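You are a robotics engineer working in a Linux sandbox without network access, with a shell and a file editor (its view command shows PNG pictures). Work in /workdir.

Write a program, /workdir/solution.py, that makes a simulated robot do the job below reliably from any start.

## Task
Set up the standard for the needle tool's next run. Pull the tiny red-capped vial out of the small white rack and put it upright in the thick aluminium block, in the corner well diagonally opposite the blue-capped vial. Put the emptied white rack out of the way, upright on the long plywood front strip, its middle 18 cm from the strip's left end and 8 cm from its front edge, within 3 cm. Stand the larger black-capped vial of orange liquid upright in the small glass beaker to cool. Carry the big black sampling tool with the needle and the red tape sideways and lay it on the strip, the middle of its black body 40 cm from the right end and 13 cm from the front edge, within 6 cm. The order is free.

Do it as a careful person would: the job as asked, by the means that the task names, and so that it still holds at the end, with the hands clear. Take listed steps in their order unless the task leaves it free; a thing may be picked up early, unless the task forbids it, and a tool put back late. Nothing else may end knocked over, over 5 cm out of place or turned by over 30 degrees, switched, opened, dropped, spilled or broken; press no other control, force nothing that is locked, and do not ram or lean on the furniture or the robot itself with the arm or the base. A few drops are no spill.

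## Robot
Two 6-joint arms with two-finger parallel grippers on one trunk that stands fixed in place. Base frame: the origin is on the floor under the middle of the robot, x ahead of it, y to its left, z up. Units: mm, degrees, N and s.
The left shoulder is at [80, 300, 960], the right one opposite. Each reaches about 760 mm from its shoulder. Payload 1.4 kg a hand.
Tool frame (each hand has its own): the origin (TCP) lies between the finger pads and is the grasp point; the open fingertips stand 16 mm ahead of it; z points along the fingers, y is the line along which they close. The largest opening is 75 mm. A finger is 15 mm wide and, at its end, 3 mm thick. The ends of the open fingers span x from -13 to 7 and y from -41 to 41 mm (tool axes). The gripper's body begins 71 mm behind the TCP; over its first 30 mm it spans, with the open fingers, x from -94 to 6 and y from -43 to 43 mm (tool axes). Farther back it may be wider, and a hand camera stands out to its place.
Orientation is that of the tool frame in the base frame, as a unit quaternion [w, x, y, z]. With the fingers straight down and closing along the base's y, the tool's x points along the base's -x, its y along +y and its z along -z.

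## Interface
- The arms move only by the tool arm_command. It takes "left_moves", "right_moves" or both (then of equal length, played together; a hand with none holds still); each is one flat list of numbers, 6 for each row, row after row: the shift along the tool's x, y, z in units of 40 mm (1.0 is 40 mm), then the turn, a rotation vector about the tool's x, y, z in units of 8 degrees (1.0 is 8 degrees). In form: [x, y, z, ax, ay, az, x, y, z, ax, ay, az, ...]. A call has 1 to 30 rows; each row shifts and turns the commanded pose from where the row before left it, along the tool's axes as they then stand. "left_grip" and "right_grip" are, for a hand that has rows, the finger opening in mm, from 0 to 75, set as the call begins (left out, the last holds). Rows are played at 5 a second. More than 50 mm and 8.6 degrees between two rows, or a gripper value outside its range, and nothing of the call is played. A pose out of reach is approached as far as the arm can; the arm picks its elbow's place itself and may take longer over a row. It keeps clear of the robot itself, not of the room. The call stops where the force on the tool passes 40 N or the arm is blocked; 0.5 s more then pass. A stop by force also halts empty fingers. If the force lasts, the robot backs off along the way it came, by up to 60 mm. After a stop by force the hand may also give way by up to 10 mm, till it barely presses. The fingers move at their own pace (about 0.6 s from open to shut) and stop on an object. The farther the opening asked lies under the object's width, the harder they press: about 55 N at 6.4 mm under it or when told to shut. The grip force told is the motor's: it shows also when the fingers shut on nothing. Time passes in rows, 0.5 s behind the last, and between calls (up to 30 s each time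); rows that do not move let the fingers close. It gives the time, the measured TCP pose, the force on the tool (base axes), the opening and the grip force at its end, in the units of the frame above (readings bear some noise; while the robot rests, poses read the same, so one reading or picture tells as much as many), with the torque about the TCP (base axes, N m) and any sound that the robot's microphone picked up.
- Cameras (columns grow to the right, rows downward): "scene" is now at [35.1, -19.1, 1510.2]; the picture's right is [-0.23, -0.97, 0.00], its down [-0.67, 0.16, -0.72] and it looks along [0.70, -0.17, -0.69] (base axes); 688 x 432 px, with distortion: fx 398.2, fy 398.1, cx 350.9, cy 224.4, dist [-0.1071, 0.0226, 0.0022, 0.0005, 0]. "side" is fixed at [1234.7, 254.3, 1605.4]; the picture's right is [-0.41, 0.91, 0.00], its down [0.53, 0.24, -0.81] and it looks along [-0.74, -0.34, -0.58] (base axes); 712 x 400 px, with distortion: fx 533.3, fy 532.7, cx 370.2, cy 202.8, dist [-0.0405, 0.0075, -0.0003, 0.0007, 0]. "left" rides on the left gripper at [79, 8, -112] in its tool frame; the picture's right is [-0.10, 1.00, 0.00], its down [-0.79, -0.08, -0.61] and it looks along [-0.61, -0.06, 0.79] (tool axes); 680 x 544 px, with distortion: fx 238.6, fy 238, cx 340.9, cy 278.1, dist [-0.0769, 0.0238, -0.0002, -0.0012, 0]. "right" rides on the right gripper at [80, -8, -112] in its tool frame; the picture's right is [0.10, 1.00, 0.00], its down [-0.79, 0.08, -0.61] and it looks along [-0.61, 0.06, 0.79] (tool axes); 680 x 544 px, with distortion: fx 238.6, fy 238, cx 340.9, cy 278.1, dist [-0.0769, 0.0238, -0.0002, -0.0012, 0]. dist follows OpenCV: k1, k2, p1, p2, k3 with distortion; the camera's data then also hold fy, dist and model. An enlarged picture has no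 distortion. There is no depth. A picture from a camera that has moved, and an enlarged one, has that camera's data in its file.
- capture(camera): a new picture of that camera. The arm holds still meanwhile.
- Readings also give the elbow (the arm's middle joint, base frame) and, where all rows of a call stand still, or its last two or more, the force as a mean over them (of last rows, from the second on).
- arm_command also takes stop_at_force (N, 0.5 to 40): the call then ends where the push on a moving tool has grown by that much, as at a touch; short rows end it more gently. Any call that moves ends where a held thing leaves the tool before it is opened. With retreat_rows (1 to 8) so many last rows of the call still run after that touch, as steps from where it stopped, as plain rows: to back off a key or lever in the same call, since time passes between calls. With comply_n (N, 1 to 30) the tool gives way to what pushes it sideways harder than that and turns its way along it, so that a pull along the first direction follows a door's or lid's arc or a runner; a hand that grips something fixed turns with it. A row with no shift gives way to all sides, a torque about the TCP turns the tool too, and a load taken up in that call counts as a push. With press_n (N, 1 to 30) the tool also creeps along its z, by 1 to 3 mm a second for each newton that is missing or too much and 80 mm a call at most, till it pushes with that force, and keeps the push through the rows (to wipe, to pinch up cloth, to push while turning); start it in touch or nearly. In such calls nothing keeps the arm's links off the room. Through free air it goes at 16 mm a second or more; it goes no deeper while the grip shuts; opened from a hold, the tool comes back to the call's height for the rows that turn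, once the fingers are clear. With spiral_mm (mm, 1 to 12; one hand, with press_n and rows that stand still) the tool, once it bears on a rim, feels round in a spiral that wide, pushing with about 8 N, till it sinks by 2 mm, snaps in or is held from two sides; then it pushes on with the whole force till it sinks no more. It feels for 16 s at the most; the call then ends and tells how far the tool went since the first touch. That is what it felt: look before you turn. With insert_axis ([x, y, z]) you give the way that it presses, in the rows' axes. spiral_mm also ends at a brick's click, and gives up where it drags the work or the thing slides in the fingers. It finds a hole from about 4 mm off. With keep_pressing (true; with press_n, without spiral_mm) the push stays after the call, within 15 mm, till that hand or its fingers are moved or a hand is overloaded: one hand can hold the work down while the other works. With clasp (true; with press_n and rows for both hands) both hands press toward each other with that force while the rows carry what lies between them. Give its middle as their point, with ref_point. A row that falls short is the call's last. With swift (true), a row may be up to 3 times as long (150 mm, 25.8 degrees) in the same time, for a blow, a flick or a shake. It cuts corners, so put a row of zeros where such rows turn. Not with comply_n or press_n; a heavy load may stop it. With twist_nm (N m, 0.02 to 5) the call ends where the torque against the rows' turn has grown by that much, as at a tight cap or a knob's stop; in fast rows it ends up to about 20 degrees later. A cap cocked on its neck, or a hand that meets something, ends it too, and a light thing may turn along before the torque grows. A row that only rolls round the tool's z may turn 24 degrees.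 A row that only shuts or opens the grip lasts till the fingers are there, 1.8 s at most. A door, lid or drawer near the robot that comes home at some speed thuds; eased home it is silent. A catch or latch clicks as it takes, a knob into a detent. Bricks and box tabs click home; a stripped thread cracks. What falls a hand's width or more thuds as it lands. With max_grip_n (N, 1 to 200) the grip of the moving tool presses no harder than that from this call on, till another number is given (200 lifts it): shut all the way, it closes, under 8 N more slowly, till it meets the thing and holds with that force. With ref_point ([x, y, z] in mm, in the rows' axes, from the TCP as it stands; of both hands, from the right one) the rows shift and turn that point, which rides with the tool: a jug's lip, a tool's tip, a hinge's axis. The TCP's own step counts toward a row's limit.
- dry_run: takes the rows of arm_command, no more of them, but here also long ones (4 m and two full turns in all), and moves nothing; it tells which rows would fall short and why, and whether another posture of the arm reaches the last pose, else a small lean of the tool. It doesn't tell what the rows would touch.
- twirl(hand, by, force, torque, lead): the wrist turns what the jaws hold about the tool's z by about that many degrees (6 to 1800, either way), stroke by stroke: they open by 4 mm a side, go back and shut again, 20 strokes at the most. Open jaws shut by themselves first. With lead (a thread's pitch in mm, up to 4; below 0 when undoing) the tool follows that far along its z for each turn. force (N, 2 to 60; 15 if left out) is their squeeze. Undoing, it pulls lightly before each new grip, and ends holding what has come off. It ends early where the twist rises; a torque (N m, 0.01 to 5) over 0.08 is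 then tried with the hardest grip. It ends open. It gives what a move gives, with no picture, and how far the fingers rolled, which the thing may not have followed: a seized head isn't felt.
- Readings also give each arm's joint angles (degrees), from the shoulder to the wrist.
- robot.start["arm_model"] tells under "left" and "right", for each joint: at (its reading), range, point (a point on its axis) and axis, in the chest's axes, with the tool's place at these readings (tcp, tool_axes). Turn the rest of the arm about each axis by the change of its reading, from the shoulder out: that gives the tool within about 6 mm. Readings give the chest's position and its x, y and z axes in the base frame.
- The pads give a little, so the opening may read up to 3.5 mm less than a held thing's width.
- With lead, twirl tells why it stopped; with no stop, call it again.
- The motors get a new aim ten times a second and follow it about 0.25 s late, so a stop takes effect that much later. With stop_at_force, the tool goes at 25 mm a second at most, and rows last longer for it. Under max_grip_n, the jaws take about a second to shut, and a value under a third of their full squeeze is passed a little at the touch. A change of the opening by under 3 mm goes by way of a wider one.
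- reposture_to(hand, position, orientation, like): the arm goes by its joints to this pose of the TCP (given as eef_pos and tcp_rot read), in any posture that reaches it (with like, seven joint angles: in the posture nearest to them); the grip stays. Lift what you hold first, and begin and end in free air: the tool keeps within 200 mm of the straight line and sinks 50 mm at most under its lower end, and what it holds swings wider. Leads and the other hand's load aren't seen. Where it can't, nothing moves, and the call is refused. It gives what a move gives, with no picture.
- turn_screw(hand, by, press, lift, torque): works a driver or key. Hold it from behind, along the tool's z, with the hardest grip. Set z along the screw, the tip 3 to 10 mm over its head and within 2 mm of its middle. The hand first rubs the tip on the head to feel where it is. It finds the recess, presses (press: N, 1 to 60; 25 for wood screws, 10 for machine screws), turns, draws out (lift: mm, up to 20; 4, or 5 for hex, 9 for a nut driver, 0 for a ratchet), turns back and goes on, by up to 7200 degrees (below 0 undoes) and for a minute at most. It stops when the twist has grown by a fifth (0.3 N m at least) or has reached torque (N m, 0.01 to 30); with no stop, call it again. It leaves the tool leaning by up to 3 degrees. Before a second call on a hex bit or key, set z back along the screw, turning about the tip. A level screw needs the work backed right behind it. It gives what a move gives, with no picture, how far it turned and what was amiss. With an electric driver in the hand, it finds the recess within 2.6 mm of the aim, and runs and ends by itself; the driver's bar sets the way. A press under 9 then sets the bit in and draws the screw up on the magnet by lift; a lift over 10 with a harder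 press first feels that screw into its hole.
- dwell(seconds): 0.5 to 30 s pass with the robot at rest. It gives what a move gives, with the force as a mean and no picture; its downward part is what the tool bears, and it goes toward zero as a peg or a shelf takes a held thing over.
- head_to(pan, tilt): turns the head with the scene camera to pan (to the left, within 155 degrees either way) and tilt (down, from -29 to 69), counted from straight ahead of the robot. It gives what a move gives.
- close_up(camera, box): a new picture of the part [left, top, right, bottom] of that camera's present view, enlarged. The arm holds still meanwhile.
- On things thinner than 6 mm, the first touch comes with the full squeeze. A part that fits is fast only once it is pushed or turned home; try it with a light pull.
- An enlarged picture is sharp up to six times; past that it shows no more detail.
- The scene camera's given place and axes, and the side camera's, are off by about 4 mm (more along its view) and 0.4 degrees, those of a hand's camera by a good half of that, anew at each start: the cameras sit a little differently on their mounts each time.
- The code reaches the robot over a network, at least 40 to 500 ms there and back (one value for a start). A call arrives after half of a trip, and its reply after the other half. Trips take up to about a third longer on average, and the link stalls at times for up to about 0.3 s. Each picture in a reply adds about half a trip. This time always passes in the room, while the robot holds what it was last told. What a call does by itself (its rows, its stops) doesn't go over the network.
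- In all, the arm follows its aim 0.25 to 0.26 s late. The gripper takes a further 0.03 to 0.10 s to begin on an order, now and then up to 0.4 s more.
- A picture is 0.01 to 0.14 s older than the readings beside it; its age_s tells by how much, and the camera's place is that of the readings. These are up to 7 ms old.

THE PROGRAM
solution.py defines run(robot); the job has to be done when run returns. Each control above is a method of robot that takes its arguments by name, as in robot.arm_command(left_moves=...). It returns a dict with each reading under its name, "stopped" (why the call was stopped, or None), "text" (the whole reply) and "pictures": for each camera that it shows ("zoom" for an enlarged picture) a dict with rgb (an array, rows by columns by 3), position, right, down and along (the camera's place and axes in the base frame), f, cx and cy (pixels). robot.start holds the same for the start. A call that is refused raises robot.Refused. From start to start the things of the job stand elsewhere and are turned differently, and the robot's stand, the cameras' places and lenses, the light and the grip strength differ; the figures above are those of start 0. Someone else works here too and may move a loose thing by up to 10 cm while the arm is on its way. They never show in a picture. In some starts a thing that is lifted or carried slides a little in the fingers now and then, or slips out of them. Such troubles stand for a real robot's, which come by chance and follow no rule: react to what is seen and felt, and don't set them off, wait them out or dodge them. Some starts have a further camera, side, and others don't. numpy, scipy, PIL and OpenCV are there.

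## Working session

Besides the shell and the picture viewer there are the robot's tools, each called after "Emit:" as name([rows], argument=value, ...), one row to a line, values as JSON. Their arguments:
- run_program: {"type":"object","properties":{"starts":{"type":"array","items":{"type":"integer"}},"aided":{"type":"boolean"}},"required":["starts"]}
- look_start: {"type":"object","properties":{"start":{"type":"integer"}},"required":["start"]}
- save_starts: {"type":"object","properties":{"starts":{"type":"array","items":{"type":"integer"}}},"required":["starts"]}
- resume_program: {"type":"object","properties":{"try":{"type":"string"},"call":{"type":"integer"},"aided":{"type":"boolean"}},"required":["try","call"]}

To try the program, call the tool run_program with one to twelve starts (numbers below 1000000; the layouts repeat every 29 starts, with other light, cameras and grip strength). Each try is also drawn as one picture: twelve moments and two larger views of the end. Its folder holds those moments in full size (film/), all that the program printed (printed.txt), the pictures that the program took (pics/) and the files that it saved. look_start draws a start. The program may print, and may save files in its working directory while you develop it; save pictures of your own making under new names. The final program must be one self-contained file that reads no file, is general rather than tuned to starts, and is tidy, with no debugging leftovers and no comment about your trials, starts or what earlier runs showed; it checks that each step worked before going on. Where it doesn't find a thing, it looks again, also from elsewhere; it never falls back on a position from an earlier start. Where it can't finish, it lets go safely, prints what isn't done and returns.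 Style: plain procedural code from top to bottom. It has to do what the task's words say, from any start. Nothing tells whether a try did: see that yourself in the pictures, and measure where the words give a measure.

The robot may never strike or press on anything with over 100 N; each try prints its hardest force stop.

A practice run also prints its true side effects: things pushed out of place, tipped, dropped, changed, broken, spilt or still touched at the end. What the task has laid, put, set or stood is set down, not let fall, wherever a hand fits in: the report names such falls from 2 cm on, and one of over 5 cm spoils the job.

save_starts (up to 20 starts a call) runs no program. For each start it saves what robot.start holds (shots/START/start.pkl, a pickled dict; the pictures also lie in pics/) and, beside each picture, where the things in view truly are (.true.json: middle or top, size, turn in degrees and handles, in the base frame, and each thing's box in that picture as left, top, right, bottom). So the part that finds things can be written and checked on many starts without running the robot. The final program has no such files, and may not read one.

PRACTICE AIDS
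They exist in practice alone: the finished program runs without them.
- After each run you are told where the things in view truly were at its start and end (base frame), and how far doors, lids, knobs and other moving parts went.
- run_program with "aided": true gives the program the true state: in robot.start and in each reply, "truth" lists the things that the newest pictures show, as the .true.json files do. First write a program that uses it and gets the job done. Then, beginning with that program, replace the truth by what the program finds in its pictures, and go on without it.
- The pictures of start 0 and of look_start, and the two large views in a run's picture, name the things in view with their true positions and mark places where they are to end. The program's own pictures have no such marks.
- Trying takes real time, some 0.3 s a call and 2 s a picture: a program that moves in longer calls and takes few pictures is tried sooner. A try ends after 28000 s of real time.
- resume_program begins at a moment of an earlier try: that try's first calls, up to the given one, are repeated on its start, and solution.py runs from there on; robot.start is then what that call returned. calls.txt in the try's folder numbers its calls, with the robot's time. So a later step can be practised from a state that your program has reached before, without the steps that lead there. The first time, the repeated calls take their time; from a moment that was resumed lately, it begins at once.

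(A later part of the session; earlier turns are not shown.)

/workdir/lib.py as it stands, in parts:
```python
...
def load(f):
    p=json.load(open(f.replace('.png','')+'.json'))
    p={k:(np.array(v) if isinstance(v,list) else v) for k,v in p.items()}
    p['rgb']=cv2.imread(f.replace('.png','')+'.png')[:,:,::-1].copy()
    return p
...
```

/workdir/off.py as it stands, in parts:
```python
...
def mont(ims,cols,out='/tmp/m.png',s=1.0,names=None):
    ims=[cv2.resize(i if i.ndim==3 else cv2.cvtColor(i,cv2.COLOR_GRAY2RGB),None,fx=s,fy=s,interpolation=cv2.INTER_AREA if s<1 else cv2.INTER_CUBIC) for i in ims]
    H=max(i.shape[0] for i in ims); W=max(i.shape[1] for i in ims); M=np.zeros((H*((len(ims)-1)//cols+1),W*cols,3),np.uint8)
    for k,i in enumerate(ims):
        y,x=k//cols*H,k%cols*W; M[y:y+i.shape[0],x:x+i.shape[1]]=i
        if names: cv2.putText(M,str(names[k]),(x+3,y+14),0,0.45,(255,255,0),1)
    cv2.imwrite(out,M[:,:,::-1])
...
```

View /tmp/m.png

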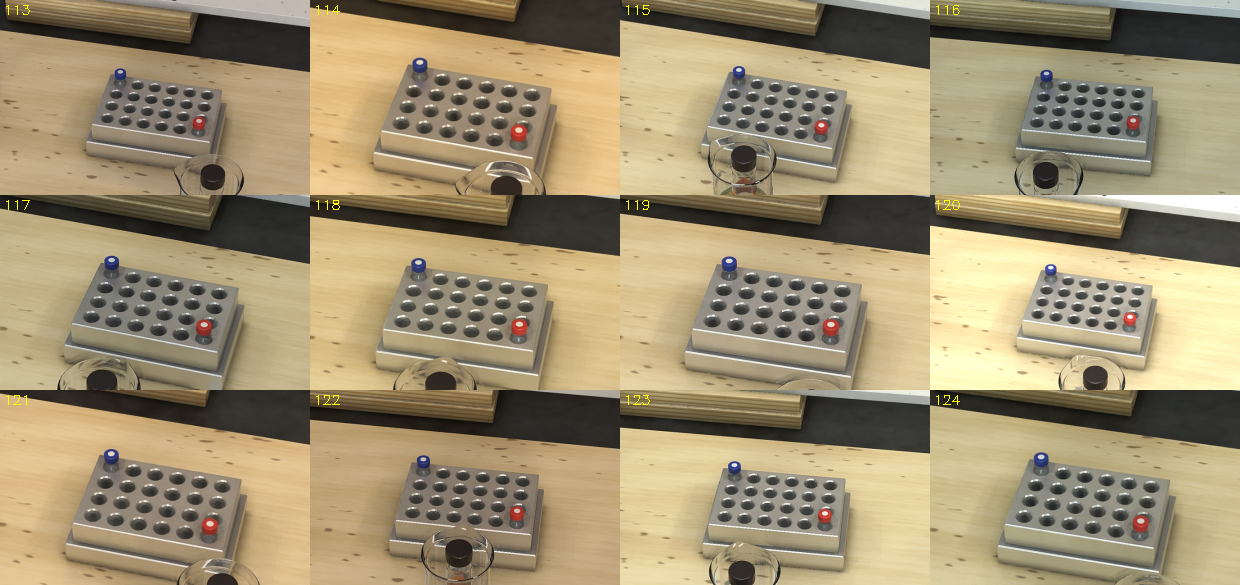

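View /workdir/runs/033_start115/film.png

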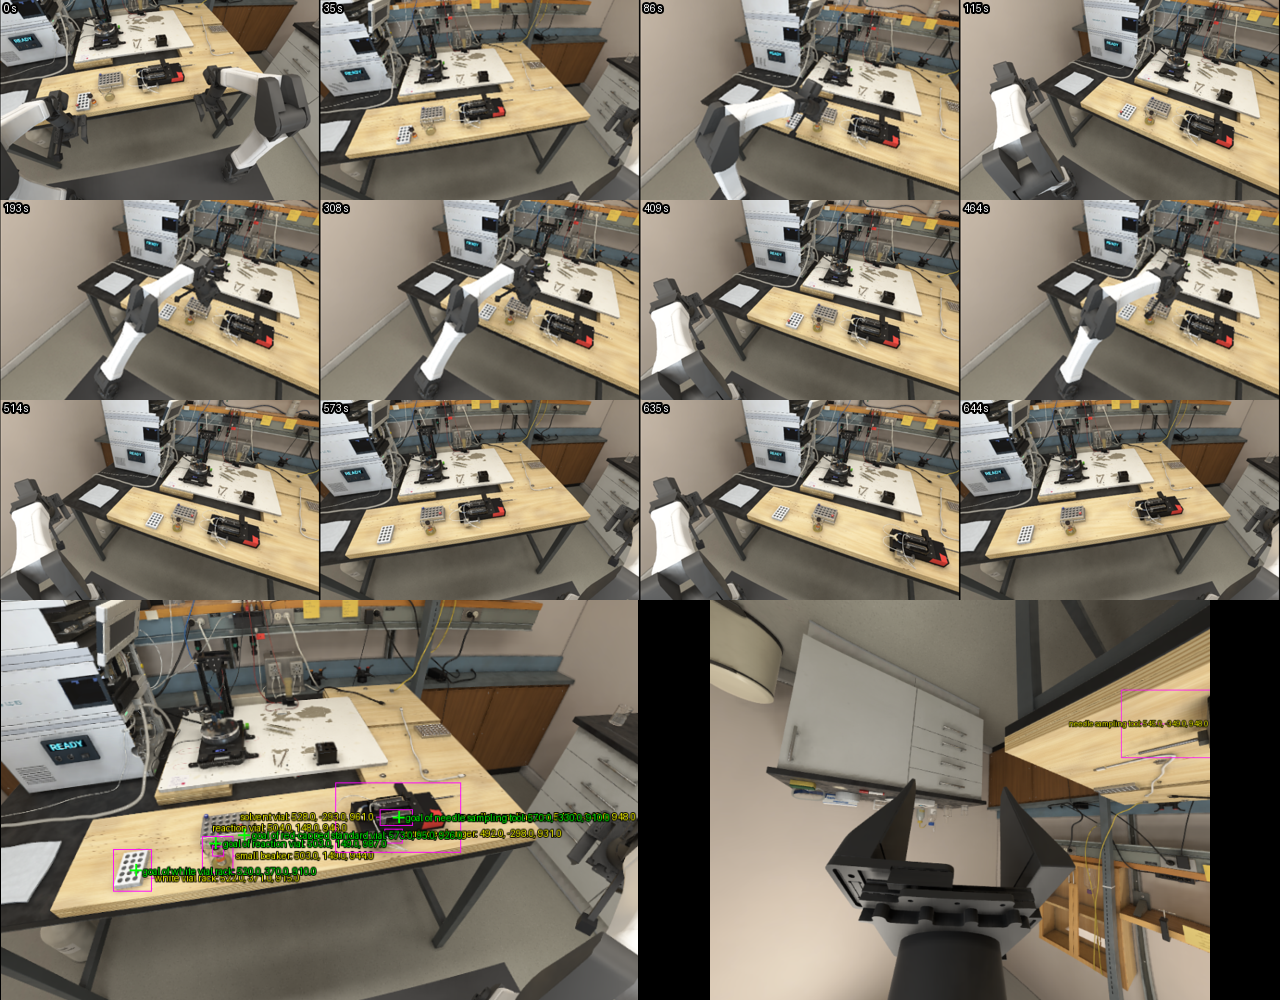

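```bash
cd /workdir && ls runs/033_start115 runs/033_start115/pics | head -100; sed -n 55,200p runs/033_start115/calls.txt | cut -c1-200
```

```text
runs/033_start115:
calls.txt
film
film.png
pics
printed.txt
solution.py

runs/033_start115/pics:
000_left.json
000_left.png
000_right.json
000_right.png
000_scene.json
000_scene.png
000_side.json
000_side.png
008_scene.json
008_scene.png
010_scene.json
010_scene.png
012_scene.json
012_scene.png
014_scene.json
014_scene.png
015_zoom.json
015_zoom.png
018_left.json
018_left.png
019_zoom.json
019_zoom.png
025_right.json
025_right.png
026_zoom.json
026_zoom.png
031_scene.json
031_scene.png
034_left.json
034_left.png
035_zoom.json
035_zoom.png
037_left.json
037_left.png
038_zoom.json
038_zoom.png
047_left.json
047_left.png
063_scene.json
063_scene.png
065_scene.json
065_scene.png
067_scene.json
067_scene.png
068_zoom.json
068_zoom.png
070_scene.json
070_scene.png
071_zoom.json
071_zoom.png
073_scene.json
073_scene.png
074_zoom.json
074_zoom.png
077_left.json
077_left.png
078_zoom.json
078_zoom.png
080_left.json
080_left.png
081_zoom.json
081_zoom.png
092_left.json
092_left.png
093_zoom.json
093_zoom.png
097_left.json
097_left.png
098_zoom.json
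098_zoom.png
174_left.json
174_left.png
175_zoom.json
175_zoom.png
180_left.json
180_left.png
181_zoom.json
181_zoom.png
194_scene.json
194_scene.png
196_scene.json
196_scene.png
197_zoom.json
197_zoom.png
199_scene.json
199_scene.png
200_zoom.json
200_zoom.png
202_scene.json
202_scene.png
203_zoom.json
55 112.0 s head_to
56 112.2 s capture
57 112.5 s close_up
58 114.8 s head_to
59 115.0 s capture
60 115.3 s close_up
61 124.2 s arm_command
62 124.4 s capture
63 126.3 s close_up
64 128.4 s arm_command
65 128.6 s capture
66 129.4 s close_up
67 131.8 s arm_command
68 134.9 s arm_command
69 138.0 s arm_command
70 140.5 s arm_command
71 143.4 s arm_command
72 150.8 s arm_command
73 154.2 s arm_command
74 154.3 s capture
75 158.3 s close_up
76 161.3 s arm_command
77 164.4 s arm_command
78 164.6 s capture
79 165.8 s close_up
80 168.3 s arm_command
81 171.4 s arm_command
82 174.5 s arm_command
83 181.2 s arm_command
84 182.6 s arm_command
85 183.9 s arm_command
86 189.4 s arm_command
87 192.5 s arm_command
88 195.7 s arm_command
89 198.8 s arm_command
90 201.9 s arm_command
91 205.0 s arm_command
92 208.1 s arm_command
93 214.8 s arm_command
94 216.1 s arm_command
95 217.4 s arm_command
96 221.1 s arm_command
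97 224.2 s arm_command
98 227.3 s arm_command
99 230.4 s arm_command
100 233.5 s arm_command
101 236.6 s arm_command
102 243.4 s arm_command
103 244.7 s arm_command
104 249.0 s arm_command
105 252.1 s arm_command
106 255.2 s arm_command
107 258.3 s arm_command
108 261.4 s arm_command
109 267.9 s arm_command
110 269.2 s arm_command
111 275.8 s arm_command
112 278.9 s arm_command
113 282.1 s arm_command
114 285.2 s arm_command
115 288.3 s arm_command
116 291.4 s arm_command
117 294.5 s arm_command
118 301.3 s arm_command
119 303.0 s arm_command
120 304.3 s arm_command
121 308.2 s arm_command
122 311.3 s arm_command
123 314.6 s arm_command
124 317.7 s arm_command
125 320.8 s arm_command
126 324.0 s arm_command
127 327.1 s arm_command
128 333.9 s arm_command
129 335.1 s arm_command
130 338.6 s arm_command
131 341.8 s arm_command
132 344.9 s arm_command
133 348.1 s arm_command
134 351.2 s arm_command
135 354.3 s arm_command
136 357.4 s arm_command
137 363.6 s arm_command
138 364.9 s arm_command
139 372.4 s arm_command
140 376.1 s arm_command
141 376.3 s capture
142 377.8 s close_up
143 380.6 s arm_command
144 383.7 s arm_command
145 386.8 s arm_command
146 387.0 s capture
147 387.6 s close_up
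148 389.1 s arm_command
149 392.4 s arm_command
150 393.8 s arm_command
151 395.1 s arm_command
152 396.4 s arm_command
153 397.7 s arm_command
154 399.4 s arm_command
155 402.1 s arm_command
156 403.8 s arm_command
157 407.3 s arm_command
158 408.6 s head_to
159 408.8 s capture
160 410.8 s head_to
161 411.0 s capture
162 411.3 s close_up
163 413.1 s head_to
164 413.3 s capture
165 413.6 s close_up
166 415.6 s head_to
167 415.8 s capture
168 416.1 s close_up
169 423.6 s arm_command
170 423.8 s capture
171 425.1 s close_up
172 427.2 s arm_command
173 427.5 s capture
174 428.1 s close_up
175 430.4 s arm_command
176 433.5 s arm_command
177 436.6 s arm_command
178 439.1 s arm_command
179 442.0 s arm_command
180 449.1 s arm_command
181 451.6 s arm_command
182 451.8 s capture
183 454.4 s close_up
184 457.6 s arm_command
185 460.7 s arm_command
186 463.8 s arm_command
187 464.1 s capture
188 465.0 s close_up
189 466.8 s arm_command
190 469.9 s arm_command
191 473.0 s arm_command
192 476.1 s arm_command
193 479.2 s arm_command
194 482.3 s arm_command
195 485.4 s arm_command
196 489.6 s arm_command
197 491.9 s arm_command
198 493.2 s arm_command
199 494.5 s arm_command
200 495.8 s arm_command
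```

```bash
cd /workdir && cat build.sh lg.sh off.py; cat src/y_debug.py; cat src/m_hold.py src/n_steps.py | grep -n "log(" 
```

```text
#!/bin/bash
# build.sh [experiment file]
cd /workdir; cat src/[a-x]_*.py src/y_debug.py ${1:-src/z_run.py} > solution.py; python -m py_compile solution.py && wc -l solution.py
#!/bin/bash
# lg.sh run from to
awk -v a=$2 -v b=$3 '$1>=a && $1<=b' runs/$1/log.txt | grep -v -E " view | look | travel ${4:+|$4}" | sed "s/'//g; s/\.0,/,/g; s/\.0\]/]/g" | cut -c1-${W:-150}
# offline helpers
import glob,pickle,sys,os
_src=''.join(open(f).read() for f in sorted(glob.glob('/workdir/src/[a-x]_*.py')))
exec(compile(_src,'src','exec'))
np.set_printoptions(precision=1,suppress=True,linewidth=200)
def say(*a,level=1): pass
def keep(v): return v
def lv(f):
    d=pickle.load(open(f,'rb')); d['rgb']=cv2.imdecode(d['rgb'],1)[:,:,::-1].copy(); d['file']=f; return SimpleNamespace(**d)
def views(pat): return [lv(f) for f in sorted(glob.glob(pat))]
def tc(v,n):
    t=v.truth[n]; return np.array(t.get('centre') or t['top'],float)
def mont(ims,cols,out='/tmp/m.png',s=1.0,names=None):
    ims=[cv2.resize(i if i.ndim==3 else cv2.cvtColor(i,cv2.COLOR_GRAY2RGB),None,fx=s,fy=s,interpolation=cv2.INTER_AREA if s<1 else cv2.INTER_CUBIC) for i in ims]
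    H=max(i.shape[0] for i in ims); W=max(i.shape[1] for i in ims); M=np.zeros((H*((len(ims)-1)//cols+1),W*cols,3),np.uint8)
    for k,i in enumerate(ims):
        y,x=k//cols*H,k%cols*W; M[y:y+i.shape[0],x:x+i.shape[1]]=i
        if names: cv2.putText(M,str(names[k]),(x+3,y+14),0,0.45,(255,255,0),1)
    cv2.imwrite(out,M[:,:,::-1])
def dots(v,P,col=(0,255,0),im=None):
    im=v.rgb.copy() if im is None else im
    for u,w in project(v,np.asarray(P,float).reshape(-1,3)):
        if abs(u)<5000 and abs(w)<5000: cv2.circle(im,(int(round(u*16)),int(round(w*16))),14,col,-1,cv2.LINE_AA,4)
    return im
def short(v): return v.file.split('runs/')[-1].replace('start','s').replace('.pkl','')
DBG=SimpleNamespace()

import pickle
np.set_printoptions(precision=1, suppress=True, linewidth=200)
DBG = SimpleNamespace(n=0, tag='survey', truth={}, options={})
def say(*a, level=1):
    s = ' '.join('%.2f' % x if isinstance(x, float) else str(x) for x in a)
    open('log.txt', 'a').write('%.0f %s\n' % (state.reading['clock'], s))
    if level == 0: print(s)
def log(kind, name, cmd, meas, r):
    seen(r)
    open('moves.txt', 'a').write('%.1f %s off %s q %s tcp %s op %.1f %.0f F %s %s\n' % (r['clock'], name[0], np.array2string(cmd - meas, precision=2), np.array2string(meas, precision=2), r[name + '_eef_pos'], r[name + '_opening'], r[name + '_grip_force'], r[name + '_wrist_force'], (r['stopped'] or '')[:60] + str(r.get('sound') or '')))
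def truth(name=None):
    for t in (state.robot.start.get('truth') or []) if not DBG.truth else []: DBG.truth[t['name']] = t
    return DBG.truth if name is None else DBG.truth.get(name)
def seen(r):
    truth()
    for t in r.get('truth') or []:
        o = DBG.truth.get(t['name'])
        if o and t['name'] in TN.values() and 'centre' in t and np.linalg.norm(np.subtract(t['centre'], o['centre'])) > (0.5 if 'beaker' in t['name'] else 6):
            say('MOVED', t['name'], o['centre'], '->', t['centre'], t.get('yaw'), t.get('tilt'))
        DBG.truth[t['name']] = t
    return r
def keep(view):
    d = dict(vars(view)); d['rgb'] = cv2.imencode('.png', view.rgb[:, :, ::-1])[1]; d['truth'] = dict(truth()); d['clock'] = state.reading['clock']
    d['arms'] = {k: dict(vars(a), pose=true_pose(a), opening=opening(a)) for k, a in state.arms.items()}; d['things'] = dict(state.things)
    pickle.dump(d, open('v%03d_%s_%s.pkl' % (DBG.n, DBG.tag, getattr(view, 'camera', 'scene') + ('' if view.dist.any() else 'Z')), 'wb')); say('view', DBG.n, DBG.tag, level=2); DBG.n += 1
    return view
def start(robot):
    state.robot, state.reading = robot, robot.start
    state.arms = {'left': new_arm('left', 1), 'right': new_arm('right', -1)}
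    return state.arms['left'], state.arms['right']
TN = {'rack': 'white vial rack', 'block': 'front right well of the vial block', 'orange vial': 'reaction vial', 'beaker': 'small beaker', 'tool': 'needle sampling tool', 'tool body': 'needle sampling tool', 'left end': 'plywood front strip', 'right end': 'plywood front strip', 'red': 'red-capped standard vial'}
def true_xy(n):
    t = truth(TN[n])
    if not t: return np.full(2, np.nan)
    c = np.array(t.get('centre') or t['top'], float)[:2]
    if n.startswith('tool'): return place([10.2, 56.6, 0], [c[0], c[1], t['yaw']])[:2]
    return c + {'block': [27, 45], 'left end': [-131, 635], 'right end': [-131, -645]}.get(n, [0, 0])
def tell(n):
    t = truth(TN[n]); say('TRUTH', n, t and {k: t[k] for k in t if k in ('centre', 'top', 'yaw', 'tilt')})
def snap(arm, tag, pts=None):
    old = DBG.tag; DBG.tag = tag
    v = keep(hand_view(arm, take(arm.name)))
    if pts is not None: enlarge(v, pts, 1.0)
    DBG.tag = old
def side(tag, c, r):
    if 'side' not in state.robot.start['pictures']: take('scene'); return
    v = as_view(state.robot.start['pictures']['side']); px = project(v, c); w = r * 533 / np.linalg.norm(c - v.position)
    w = max(w, 60); p = seen(state.robot.close_up(camera='side', box=[int(px[0] - w), int(px[1] - w * .56), int(px[0] + w), int(px[1] + w * .56)]))['pictures']['zoom']
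    v = as_view(p); v.camera = 'sidescene'; old = DBG.tag; DBG.tag = tag; keep(v); DBG.tag = old
def fingershot(arm, tag):
    p = state.robot.close_up(camera=arm.name, box=[256, 208, 426, 344])['pictures']['zoom']
    v = as_view(p); t, A = read_pose(arm); v.position = (v.position - t) @ A; v.axes = v.axes @ A; v.w = opening(arm); v.camera = arm.name
    old = DBG.tag; DBG.tag = tag; keep(v); DBG.tag = old
def err(arm):
    (p, a), (q, b) = arm.command, read_pose(arm); return '%.0fmm %.1fdeg' % (np.linalg.norm(p - q), np.linalg.norm(turn_of(a @ b.T)))
FAULTS = []; ONLY = slice(0, 4)
def fault(n):
    if n not in FAULTS: return
    FAULTS.remove(n); say('FAULT', n)
    if n in ('beaker', 'block'): state.things[n] = state.things[n] + [-30, 75, 0]
    else: raise Trouble('made-up fault')
```

```bash
cd /workdir && ./build.sh && cat src/n_steps.py | sed -n 30,110p
```

```text
1421 solution.py
    view = find_small('block', 'rack', 'orange vial')
    beaker = find_in(view, 'beaker', *strip_ranges())
    if beaker is not None:
        state.things['beaker'] = beaker
    elif distance(state.things['orange vial'], state.things['beaker']) > 30:
        find_small('beaker')
    return distance(state.things['orange vial'], state.things['beaker']) < 30


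# ---------------------------------------------------------------- the red vial

CORNER_WELLS = grid((-27, 27), (-45, 45), WELL_FLOOR + SMALL_VIAL)
# Offsets (ahead, aside) at which to feel for a hole. The soft hand slips ahead as it presses, so they start short.
FEELERS = np.array([(0, 0), (0, 2), (0, -2), (-3, 0), (3, 0), (-3, 2), (-3, -2), (3, 2), (3, -2), (0, 4), (0, -4),
                    (-6, 0), (6, 0), (-6, 2), (-6, -2), (-3, 4), (-3, -4)]) - [1.8, 0]


def target_well(view):
    """The top of a cap in the corner well diagonally opposite the blue cap, in the block's frame."""
    index, strength = strongest(view, 'blue', place(CORNER_WELLS, state.things['block']))
    say('blue', index, float(strength))  #DEBUG
    if strength < 0.4:
        raise Trouble('the blue-capped vial is not to be seen')
    return CORNER_WELLS[index] * [-1, -1, 1]


def red_hole():
    """The top of the red cap, in the rack's frame."""
    caps = RACK_HOLES + (RED_TOP - RACK_TOP) * UP
    index, strength = strongest(inspect('rack'), 'red', place(caps, state.things['rack']))
    say('red', index, float(strength))  #DEBUG
    if strength < 0.4:
        raise Trouble('the red-capped vial is not in the rack')
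    return caps[index]


def insert(arm, name, spot, depth):
    """Stand the small vial in a hole. Where it lands on the rim, lift it and try a little ahead or aside."""
    axes = bring_over(arm, name, spot, depth + 29, 0)
    go(arm, place(spot, state.things[name]) - axes @ arm.hold.at + (depth + 8) * UP, axes, 6, FAIR)
    sight(arm, name)
    for ahead, aside in FEELERS:
        tcp = place(spot, state.things[name]) - axes @ arm.hold.at + yawed(heading_of(axes)) @ [ahead, aside, 0]
        go(arm, tcp + (depth + 6) * UP, axes, 4, EXACT)
        snap(arm, 'rover'); tell('red'); say('over', true_pose(arm)[0] - tcp); fault('red back')  #DEBUG
        move(arm, tcp + (depth - 12) * UP, axes, 2.5)
        say('enter', ahead, aside, true_pose(arm)[0] - tcp)  #DEBUG
        check_grip(arm)
        if true_pose(arm)[0][2] < tcp[2] + depth - 4 and touch_down(arm, tcp, axes) < depth / 2:
            snap(arm, 'rdown'); tell('red')  #DEBUG
            release(arm, 24)
            return
        bear(arm, 0)
    raise Trouble('the vial does not go into the %s' % name)


def move_red_vial(arm):
    held_at = np.array([1.5, 0, 9])
    well, hole = target_well(inspect('block')) - 3 * UP, red_hole() - 3 * UP
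    cap = place(hole, state.things['rack'])
    visits = [(cap, 'rack', None), (place(well, state.things['block']), 'block', None)]
    merit, lean, heading = best_hold(arm, visits, held_at, 30, range(40, 68, 2))
    check_reach(merit)
    axes = hand_axes(lean, heading)
    DBG.tag = 'rack'  #DEBUG
    reach_for(arm, 'rack', cap - axes @ held_at, axes, 30)
    cap = place(hole, state.things['rack'])
    go(arm, cap - axes @ held_at, axes, 6, FINE)
    grasp(arm, 11.7, 30)
    lift(arm, cap, [cap - 26 * UP], 6, 32)
    DBG.tag = 'block'; fault('block')  #DEBUG
    try:
        insert(arm, 'block', well, BLOCK_TOP - WELL_FLOOR)
    except Trouble:
        if holds(arm):
            insert(arm, 'rack', hole, RACK_TOP - RED_TOP + SMALL_VIAL)
        raise


def red_vial_in_block():
    find_small('block', 'rack')
```

Emit:
run_program(starts=[115,123], aided=true)

```text
start 115: the program ran to its end; ended at 355 s after 173 calls; force stops 0; side effects: none; picture: runs/034_start115/film.png
truly, at the start (base frame, mm): red-capped standard vial middle [467.0, 293.0, 926.0], turned -90.0 degrees; front right well of the vial block top [573.0, 95.0, 926.0], turned -90.0 degrees; reaction vial middle [480.0, 220.0, 942.0], turned -90.0 degrees; small beaker middle [503.0, 149.0, 944.0], turned 157.0 degrees; white vial rack middle [503.0, 275.0, 915.0], turned -90.0 degrees; plywood front strip top [571.0, -85.0, 907.0], turned -90.0 degrees; needle sampling tool middle [567.0, -144.0, 948.0], turned 0.0 degrees; vial cap middle [467.0, 293.0, 942.0], turned -90.0 degrees; reaction vial cap middle [480.0, 220.0, 975.0], turned -90.0 degrees; syringe plunger middle [514.0, -93.0, 931.0], slid to 0.0 (shut 0.0, open 30.0); solvent vial middle [550.0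, -87.0, 961.0], turned 0.0 degrees; aluminum vial block middle [600.0, 140.0, 927.0], turned -90.0 degrees; sample vial middle [627.0, 185.0, 942.0], turned -90.0 degrees; vial cap middle [627.0, 185.0, 958.0], turned -90.0 degrees; solvent vial cap middle [550.0, -81.0, 961.0], turned 0.0 degrees; solvent vial middle [603.0, -87.0, 961.0], turned 0.0 degrees
truly, at the end (base frame, mm): front right well of the vial block top [573.0, 95.0, 926.0], turned -90.0 degrees; reaction vial middle [505.0, 146.0, 946.0], turned -90.0 degrees; small beaker middle [503.0, 149.0, 944.0], turned 158.0 degrees; white vial rack middle [520.0, 372.0, 915.0], turned -90.0 degrees; plywood front strip top [571.0, -85.0, 907.0], turned -90.0 degrees; needle sampling tool middle [547.0, -350.0, 948.0], turned 0.0 degrees; syringe plunger middle [494.0, -298.0, 931.0], slid to 0.0 (shut 0.0, open 30.0); solvent vial middle [530.0, -293.0, 961.0], turned 0.0 degrees
truly, parts that move: syringe plunger slides from 0 (shut) to 30 (open) mm: 0 at the start, 0 to 0 on the way, 0 at the end; hotplate power switch turns from -12 (shut) to 12 (open) degrees: 12 at the start, 12 to 12 on the way, 12 at the end; heat knob turns from 0 (shut) to 270 (open) degrees: 0 at the start, 0 to 0 on the way, 0 at the end
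Trouble with putting the emptied rack away: the rack is not where it was.
All is done.

start 123: the program ran to its end; ended at 338 s after 161 calls; force stops 0; side effects: none; picture: runs/034_start123/film.png
truly, at the start (base frame, mm): red-capped standard vial middle [566.0, 361.0, 926.0], turned -90.0 degrees; front right well of the vial block top [623.0, 45.0, 926.0], turned -90.0 degrees; reaction vial middle [530.0, 170.0, 942.0], turned -90.0 degrees; small beaker middle [534.0, 104.0, 944.0], turned 108.0 degrees; white vial rack middle [602.0, 343.0, 915.0], turned -90.0 degrees; plywood front strip top [621.0, -135.0, 907.0], turned -90.0 degrees; needle sampling tool middle [679.0, -214.0, 948.0], turned -172.0 degrees; solvent vial middle [651.0, -275.0, 961.0], turned -172.0 degrees; solvent vial cap middle [652.0, -282.0, 961.0], turned -172.0 degrees; solvent vial middle [703.0, -268.0, 961.0], turned -172.0 degrees; solvent vial cap middle [704.0, -274.0, 961.0], turned -172.0 degrees; syringe plunger middle [738.0, -258.0, 931.0], slid to 0.0 (shut 0.0, open 30.0); vial cap middle [566.0, 361.0, 942.0], turned -90.0 degrees; lab wipe cloth middle [653.0, 698.0, 872.0]
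truly, at the end (base frame, mm): red-capped standard vial middle [623.0, 45.0, 942.0], turned -101.0 degrees; front right well of the vial block top [623.0, 45.0, 926.0], turned -90.0 degrees; reaction vial middle [532.0, 104.0, 946.0], turned -48.0 degrees; small beaker middle [533.0, 103.0, 944.0], turned 109.0 degrees; white vial rack middle [569.0, 320.0, 915.0], turned -90.0 degrees; plywood front strip top [621.0, -135.0, 907.0], turned -90.0 degrees; needle sampling tool middle [641.0, -354.0, 948.0], turned -180.0 degrees; solvent vial cap middle [604.0, -417.0, 961.0], turned -179.0 degrees; solvent vial middle [604.0, -411.0, 961.0], turned -179.0 degrees
truly, parts that move: syringe plunger slides from 0 (shut) to 30 (open) mm: 0 at the start, 0 to 0 on the way, 0 at the end; hotplate power switch turns from -12 (shut) to 12 (open) degrees: 12 at the start, 12 to 12 on the way, 12 at the end; heat knob turns from 0 (shut) to 270 (open) degrees: 0 at the start, 0 to 0 on the way, 0 at the end
All is done.
```

```bash
cd /workdir && ls runs/033_start115/pics | grep png | sed -n 50,75p | tr '\n' ' '; python - <<'E'
exec(open('off.py').read())
import json
d='runs/033_start115/pics/'
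fs=['081_zoom','092_left','093_zoom','097_left','098_zoom','174_left','175_zoom','181_zoom','197_zoom']
mont([cv2.imread(d+f+'.png')[:,:,::-1] for f in fs],3,s=0.8,names=fs)
for f in fs: print(f, json.load(open(d+f+'.json')))
E
./lg.sh 034_start115 100 260
```

```text
209_zoom.png 218_left.png 219_zoom.png 224_left.png 225_zoom.png 244_scene.png 246_scene.png 247_zoom.png 249_scene.png 251_left.png 252_zoom.png 254_left.png 255_zoom.png 278_scene.png 280_scene.png 281_zoom.png 284_right.png 285_zoom.png 287_right.png 288_zoom.png 302_scene.png 303_zoom.png 305_scene.png 307_scene.png 309_scene.png 310_zoom.png 081_zoom {'position': [334.2, 308.7, 1009.4], 'right': [0.1433, 0.986, 0.0847], 'down': [0.2568, -0.1197, 0.959], 'along': [0.9558, -0.1157, -0.2703], 'f': 1397.0, 'cx': 521.8, 'cy': 557.5, 'age_s': 0.044}
092_left {'position': [511.7, 217.0, 1047.3], 'right': [0.8878, 0.4552, 0.0679], 'down': [0.0248, -0.1946, 0.9805], 'along': [0.4596, -0.8689, -0.1841], 'f': 238.6, 'cx': 340.9, 'cy': 278.1, 'fy': 238.0, 'dist': [-0.0769, 0.0238, -0.0002, -0.0012, 0], 'model': 'radial', 'age_s': 0.045}
093_zoom {'position': [511.8, 216.9, 1047.2], 'right': [0.8879, 0.455, 0.068], 'down': [0.0246, -0.1947, 0.9805], 'along': [0.4593, -0.869, -0.1841], 'f': 483.8, 'cx': 125.1, 'cy': 602.5, 'age_s': 0.029}
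097_left {'position': [517.4, 217.3, 1029.6], 'right': [0.8937, 0.4465, 0.0466], 'down': [0.0683, -0.238, 0.9689], 'along': [0.4437, -0.8626, -0.2431], 'f': 238.6, 'cx': 340.9, 'cy': 278.1, 'fy': 238.0, 'dist': [-0.0769, 0.0238, -0.0002, -0.0012, 0], 'model': 'radial', 'age_s': 0.035}
098_zoom {'position': [517.5, 217.3, 1029.6], 'right': [0.8936, 0.4464, 0.0468], 'down': [0.068, -0.2379, 0.9689], 'along': [0.4437, -0.8627, -0.2429], 'f': 554.7, 'cx': 80.0, 'cy': 568.2, 'age_s': 0.035}
174_left {'position': [345.3, 309.1, 1030.4], 'right': [0.1509, 0.986, 0.071], 'down': [0.2329, -0.1053, 0.9668], 'along': [0.9608, -0.1294, -0.2455], 'f': 238.6, 'cx': 340.9, 'cy': 278.1, 'fy': 238.0, 'dist': [-0.0769, 0.0238, -0.0002, -0.0012, 0], 'model': 'radial', 'age_s': 0.028}
175_zoom {'position': [345.3, 309.1, 1030.3], 'right': [0.1509, 0.986, 0.071], 'down': [0.233, -0.1053, 0.9667], 'along': [0.9607, -0.1294, -0.2456], 'f': 1183.7, 'cx': 490.7, 'cy': 715.2, 'age_s': 0.042}
181_zoom {'position': [335.8, 308.9, 1005.3], 'right': [0.1359, 0.9869, 0.0875], 'down': [0.2401, -0.1185, 0.9634], 'along': [0.9612, -0.1099, -0.253], 'f': 1397.9, 'cx': 518.8, 'cy': 560.6, 'age_s': 0.024}
197_zoom {'position': [36.2, 19.5, 1512.4], 'right': [0.2318, -0.9728, 0.0], 'down': [-0.6519, -0.1554, -0.7422], 'along': [0.722, 0.1721, -0.6702], 'f': 1917.6, 'cx': 328.4, 'cy': 153.1, 'age_s': 0.019}
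110 find block [595.4 143.5   0.2] 0.99 0.72 [ 4.6 -3.5]
110 find rack [498.9 278.9  -0.2] 0.97 0.99 [ 4.1 -3.9]
110 find orange vial [ 568.7 -212.5    0. ] 0.68 0.34 [-63.7 358.5]
110 find orange vial [ 527.6 -176.9    0. ] 0.60 0.30 [-22.6 322.9]
110 find orange vial [503.3 150.5   0. ] 0.57 0.89 [ 1.7 -4.5]
110 find beaker [495.6 150.4   0. ] 0.62 0.66 [ 7.4 -1.4]
110 find block [595.4 143.5   0.2] 0.99 0.72 [ 4.6 -3.5]
110 find rack [498.9 278.9  -0.2] 0.97 0.99 [ 4.1 -3.9]
110 inspect block [ 1.2 -0.7 -0.3] 1.00 0.69
110 blue 3 1.23
110 red in well -0.07
110 inspect block [ 1.2 -0.7 -0.3] 1.00 0.68
110 blue 3 1.23
110 inspect rack [ 0.4 -1.5  0.2] 2.00 0.96
110 red 2 0.87
110 hold [24.1 40.  -0.4]
131 sight rack [0.7 5.8 1.8] yaw 0.2 0.91 shift [-13.8   2.2  -5. ]
135 settle 0 [ 0.  -0.5  0.8] (2.5, 2.5, 5) [ 0.1 -0.1 -0.  -0.2 -0.1  0. ]
135 sight rack [-0.6  0.2  0.2] yaw -0.0 0.90 shift [-14.5   2.4  -4.8]
139 settle 0 [ 0.1 -0.2  0.8] (1.2, 1, 2) [ 0.1 -0.1 -0.  -0.2 -0.1  0. ]
141 grasp 11.50 30.30
141 held_at [ 0.4 -0.1  7.8]
144 MOVED red-capped standard vial [467, 293, 926] -> [467, 292, 958] -90.00 1
152 MOVED red-capped standard vial [467, 292, 958] -> [559, 129, 1020] -135.00 3
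155 MOVED red-capped standard vial [559, 129, 1020] -> [573, 94, 996] -144.00 4
155 sight block [-2.8 -3.6 -3.1] yaw -0.1 0.66 shift [-17.2  -1.2  -7.9]
161 MOVED red-capped standard vial [573, 94, 996] -> [574, 97, 971] -145.00 0
167 settle 2 [ 0.2 -0.  -1.3] (1.5, 1.5, 3) [ 0.1  0.3 -1.1  0.4 -0.1  0.1]
167 sight block [-1.1 -0.6 -1.4] yaw -0.2 0.69 shift [-18.4  -1.8  -9.3]
171 settle 0 [ 0.4 -0.3 -1.9] (1.3, 0.6, 3) [ 0.1  0.3 -1.1  0.4 -0.1  0.1]
171 TRUTH red {centre: [573, 95, 972], yaw: -145, tilt: 0}
171 over [ 0.   0.5 28.9]
178 MOVED red-capped standard vial [573, 95, 972] -> [574, 94, 952] -145.00 0
178 enter -1.80 0.00 [ 0.7 -0.4  8.7]
181 MOVED red-capped standard vial [574, 94, 952] -> [574, 94, 942] -145.00 0
184 down 3 -0.60 [-0.3  0.  -0.6]
184 TRUTH red {centre: [573, 95, 942], yaw: -145, tilt: 0}
198 find block [595.3 143.4   0. ] 0.93 0.69 [ 4.7 -3.4]
198 find rack [498.1 279.    0.2] 0.97 1.00 [ 3.9 -4. ]
198 inspect block [ 3.3  0.1 -0.1] 3.00 0.69
198 blue 3 1.21
198 red in well 0.85
198 find rack [498.  278.8   0.1] 0.97 1.00 [ 4.  -3.8]
198 hold [24.7 46.   0.1]
198 hold [24.7 46.   0.1]
198 hold [24.6 46.   0.1]
198 hold [24.7 46.   0.1]
212 sight rack [3.6 4.1 4.7] yaw 0.1 1.00 shift [-14.7   2.4  -4.6]
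216 MOVED white vial rack [502, 275, 915] -> [548, 341, 915] -92.00 0
216 settle 0 [-0.9  0.4 -1.3] (2.5, 2.5, 5) [ 0.1  0.3 -1.1  0.4 -0.1  0.1]
216 sight rack [12.3 -7.6 -8.2] yaw -2.7 0.05 shift [ -2.5  -5.2 -12.8]
216 TROUBLE the rack is not where it was
226 find rack [544.1 345.4  -2. ] 0.96 1.00 [ 3.9 -4.4]
226 hold [24.6 46.  -2. ]
226 hold [24.6 46.  -2. ]
226 hold [24.6 46.  -2. ]
226 hold [24.7 46.  -2. ]
234 sight rack [ 0.5  0.5 -0.5] yaw -0.1 1.00 shift [-14.3   2.9  -5.1]
238 settle 0 [-0.6  0.6 -1.7] (2.5, 2.5, 5) [ 0.1  0.3 -1.1  0.4 -0.1  0.1]
238 sight rack [-0.1 -0.6 -0.5] yaw 0.0 0.94 shift [-14.4   2.3  -5.6]
248 settle 2 [-0.8 -0.3 -1.7] (1.5, 1.5, 3) [ 0.1  0.3 -0.4 -0.2 -0.   0.1]
250 grasp 61.40 31.00
250 held_at [ 7.8 -0.7 16.6]
252 MOVED white vial rack [548, 341, 915] -> [547, 340, 929] -92.00 1
254 MOVED white vial rack [547, 340, 929] -> [516, 369, 927] -90.00 1
254 TRUTH rack {centre: [516, 369, 927], yaw: -90, tilt: 1}
256 MOVED white vial rack [516, 369, 927] -> [514, 370, 920] -89.00 1
```

View /tmp/m.png

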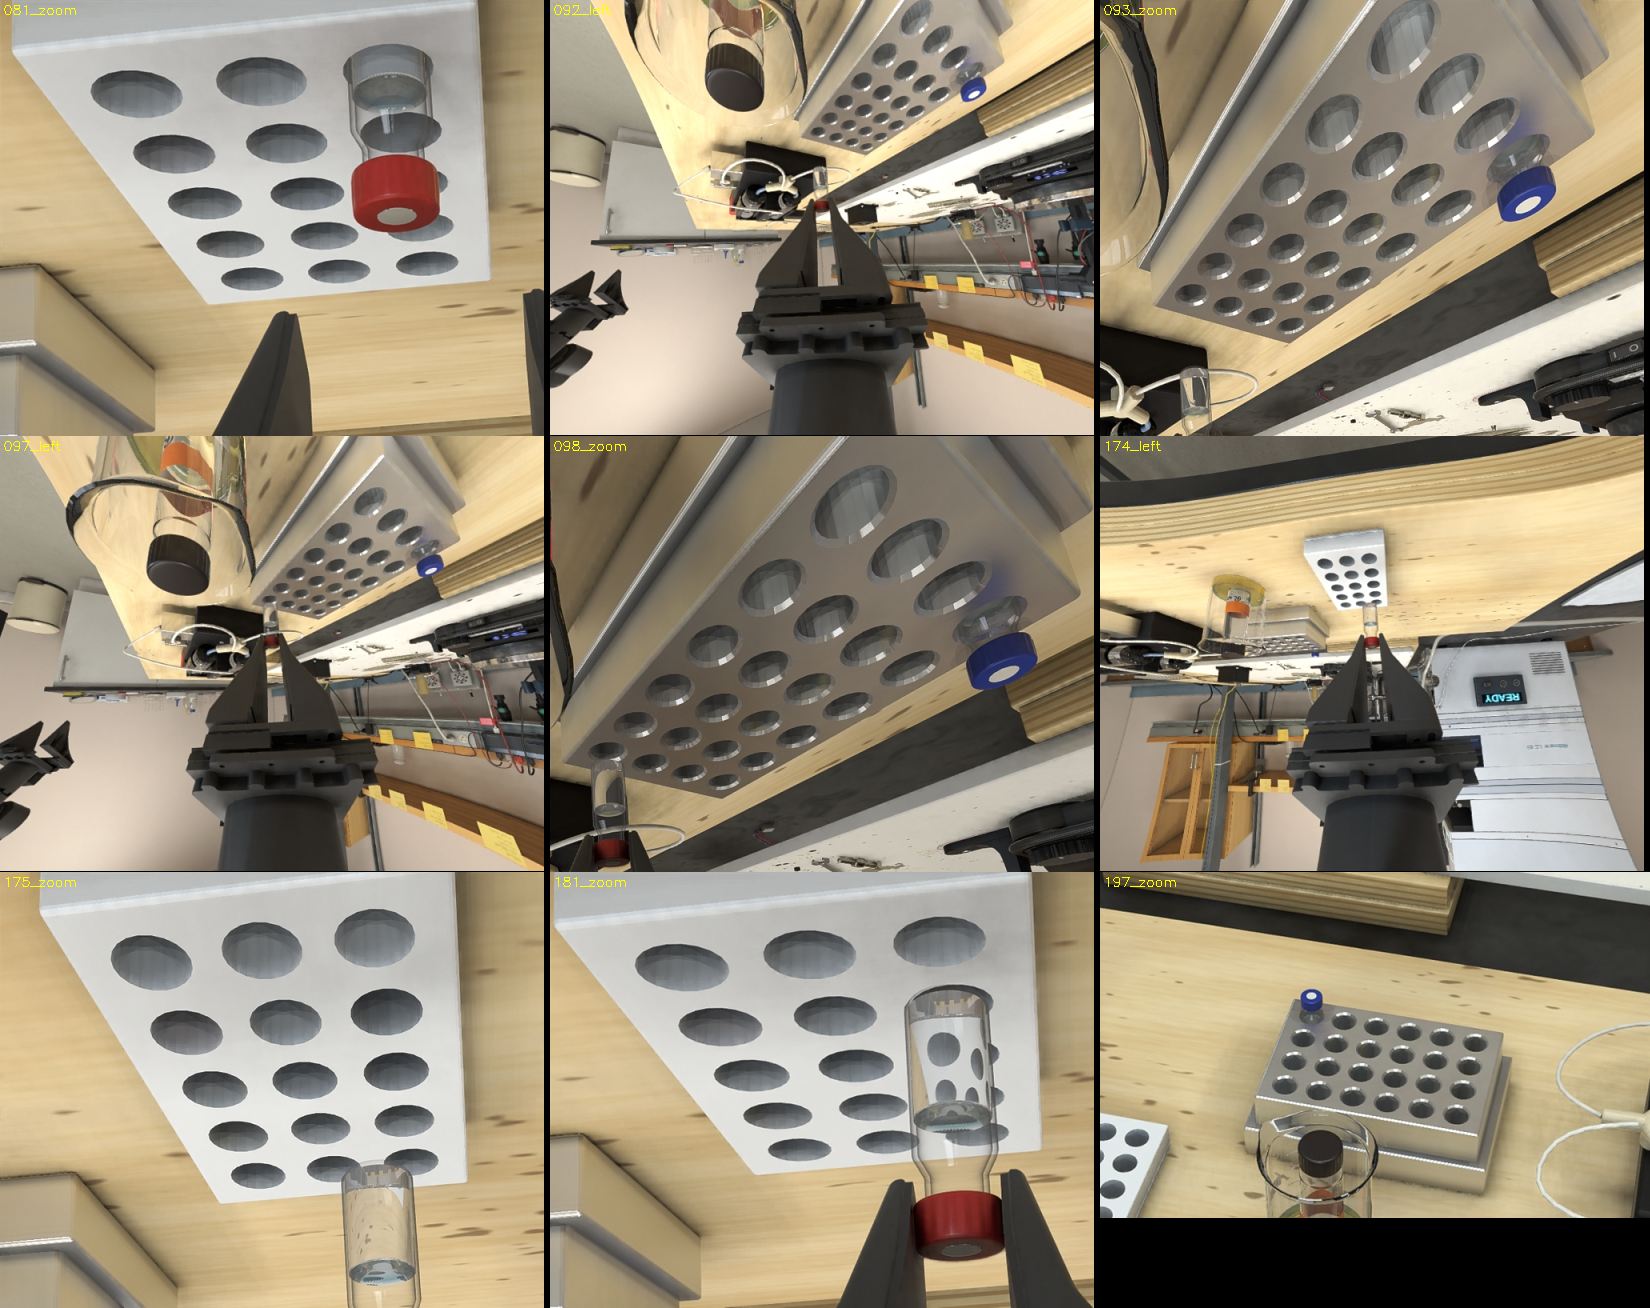

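```bash
cd /workdir && cat > solution.py <<'E'
def run(robot):
    s = robot.start
    print({k: s[k] for k in s if k.startswith('left_') or k == 'clock'})
    r = robot.capture(camera='left')
    r = robot.close_up(camera='left', box=[280, 180, 400, 276])
    for t in r.get('truth') or []:
        print(t)
    r = robot.capture(camera='scene')
E
```

```text
(no output)
```

Emit:
resume_program(try="033_start115", call=82, aided=true)

```text
start 115: the program ran to its end; ended at 174 s after 3 calls; force stops 0; side effects: standard vial/cap is still touched; picture: runs/035_start115/film.png
truly, at the start (base frame, mm): red-capped standard vial middle [467.0, 293.0, 926.0], turned -90.0 degrees; front right well of the vial block top [573.0, 95.0, 926.0], turned -90.0 degrees; reaction vial middle [480.0, 220.0, 942.0], turned -90.0 degrees; small beaker middle [503.0, 149.0, 944.0], turned 157.0 degrees; white vial rack middle [503.0, 275.0, 915.0], turned -90.0 degrees; plywood front strip top [571.0, -85.0, 907.0], turned -90.0 degrees; needle sampling tool middle [567.0, -144.0, 948.0], turned 0.0 degrees; vial cap middle [467.0, 293.0, 942.0], turned -90.0 degrees; reaction vial cap middle [480.0, 220.0, 975.0], turned -90.0 degrees; syringe plunger middle [514.0, -93.0, 931.0], slid to 0.0 (shut 0.0, open 30.0); solvent vial middle [550.0, -87.0, 961.0], turned 0.0 degrees; aluminum vial block middle [600.0, 140.0, 927.0], turned -90.0 degrees; sample vial middle [627.0, 185.0, 942.0], turned -90.0 degrees; vial cap middle [627.0, 185.0, 958.0], turned -90.0 degrees; solvent vial cap middle [550.0, -81.0, 961.0], turned 0.0 degrees; solvent vial middle [603.0, -87.0, 961.0], turned 0.0 degrees
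truly, at the end (base frame, mm): red-capped standard vial middle [575.0, 95.0, 968.0], turned -145.0 degrees; front right well of the vial block top [573.0, 95.0, 926.0], turned -90.0 degrees; reaction vial middle [504.0, 148.0, 946.0], turned -88.0 degrees; small beaker middle [503.0, 148.0, 944.0], turned 158.0 degrees; white vial rack middle [503.0, 275.0, 915.0], turned -90.0 degrees; plywood front strip top [571.0, -85.0, 907.0], turned -90.0 degrees; needle sampling tool middle [567.0, -144.0, 948.0], turned 0.0 degrees; vial cap middle [575.0, 95.0, 984.0], turned -145.0 degrees; aluminum vial block middle [600.0, 140.0, 927.0], turned -90.0 degrees; reaction vial cap middle [504.0, 148.0, 979.0], turned -88.0 degrees; vial cap middle [627.0, 185.0, 958.0], turned -90.0 degrees; sample vial middle [627.0, 185.0, 942.0], turned -90.0 degrees; solvent vial cap middle [550.0, -81.0, 961.0], turned 0.0 degrees; solvent vial cap middle [603.0, -81.0, 961.0], turned 0.0 degrees; solvent vial middle [550.0, -87.0, 961.0], turned 0.0 degrees; solvent vial middle [603.0, -87.0, 961.0], turned 0.0 degrees
truly, parts that move: syringe plunger slides from 0 (shut) to 30 (open) mm: 0 at the start, 0 to 0 on the way, 0 at the end
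, 'left_tcp_rot': [0.289, 0.463, 0.821, -0.167], 'left_wrist_force': [-2.1, 0.5, -1.6], 'left_wrist_torque': [-0.02, -0.01, -0.02], 'left_opening': 11.8, 'left_grip_force': 29.3, 'left_joint angles': [15.9, 51.9, 0.0, 31.5, 66.1, 64.3, -35.8], 'left_elbow': [278.3, 238.8, 1122.0]}
{'name': 'red-capped standard vial', 'centre': [575.0, 95.0, 968.0], 'size': [12.0, 12.0, 32.0], 'yaw': -145.0, 'tilt': 0, 'foot_top_z': [952.0, 984.0]}
{'name': 'front right well of the vial block', 'top': [573.0, 95.0, 926.0], 'size': [13.0, 13.0], 'yaw': -90.0}
{'name': 'reaction vial', 'centre': [504.0, 148.0, 946.0], 'size': [21.0, 21.0, 70.0], 'yaw': -88.0, 'tilt': 0, 'foot_top_z': [911.0, 981.0]}
{'name': 'small beaker', 'centre': [503.0, 148.0, 944.0], 'size': [57.0, 56.0, 73.0], 'yaw': 158.0, 'tilt': 0, 'foot_top_z': [907.0, 980.0]}
{'name': 'white vial rack', 'centre': [503.0, 275.0, 915.0], 'size': [62.0, 98.0, 16.0], 'yaw': -90.0, 'tilt': 0, 'foot_top_z': [907.0, 923.0]}
{'name': 'plywood front strip', 'top': [571.0, -85.0, 907.0], 'size': [1240.0, 252.0], 'yaw': -90.0}
{'name': 'needle sampling tool', 'centre': [567.0, -144.0, 948.0], 'size': [236.0, 390.0, 83.0], 'yaw': 0.0, 'tilt': 0, 'foot_top_z': [907.0, 990.0]}
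{'name': 'vial cap', 'centre': [575.0, 95.0, 984.0], 'size': [13.0, 12.0, 6.0], 'yaw': -145.0, 'tilt': 0, 'foot_top_z': [981.0, 987.0]}
{'name': 'aluminum vial block', 'centre': [600.0, 140.0, 927.0], 'size': [128.0, 86.0, 40.0], 'yaw': -90.0, 'tilt': 0, 'foot_top_z': [907.0, 947.0]}
{'name': 'reaction vial cap', 'centre': [504.0, 148.0, 979.0], 'size': [21.0, 21.0, 11.0], 'yaw': -88.0, 'tilt': 0, 'foot_top_z': [973.0, 984.0]}
{'name': 'vial cap', 'centre': [627.0, 185.0, 958.0], 'size': [13.0, 12.0, 6.0], 'yaw': -90.0, 'tilt': 0, 'foot_top_z': [955.0, 962.0]}
{'name': 'sample vial', 'centre': [627.0, 185.0, 942.0], 'size': [12.0, 12.0, 32.0], 'yaw': -90.0, 'tilt': 0, 'foot_top_z': [926.0, 958.0]}
{'name': 'solvent vial cap', 'centre': [550.0, -81.0, 961.0], 'size': [27.0, 27.0, 89.0], 'yaw': 0.0, 'tilt': 90, 'foot_top_z': [946.0, 975.0]}
{'name': 'solvent vial cap', 'centre': [603.0, -81.0, 961.0], 'size': [27.0, 27.0, 89.0], 'yaw': 0.0, 'tilt': 90, 'foot_top_z': [946.0, 975.0]}
{'name': 'solvent vial', 'centre': [550.0, -87.0, 961.0], 'size': [28.0, 28.0, 94.0], 'yaw': 0.0, 'tilt': 90, 'foot_top_z': [946.0, 976.0]}
{'name': 'solvent vial', 'centre': [603.0, -87.0, 961.0], 'size': [28.0, 28.0, 94.0], 'yaw': 0.0, 'tilt': 90, 'foot_top_z': [946.0, 976.0]}
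```

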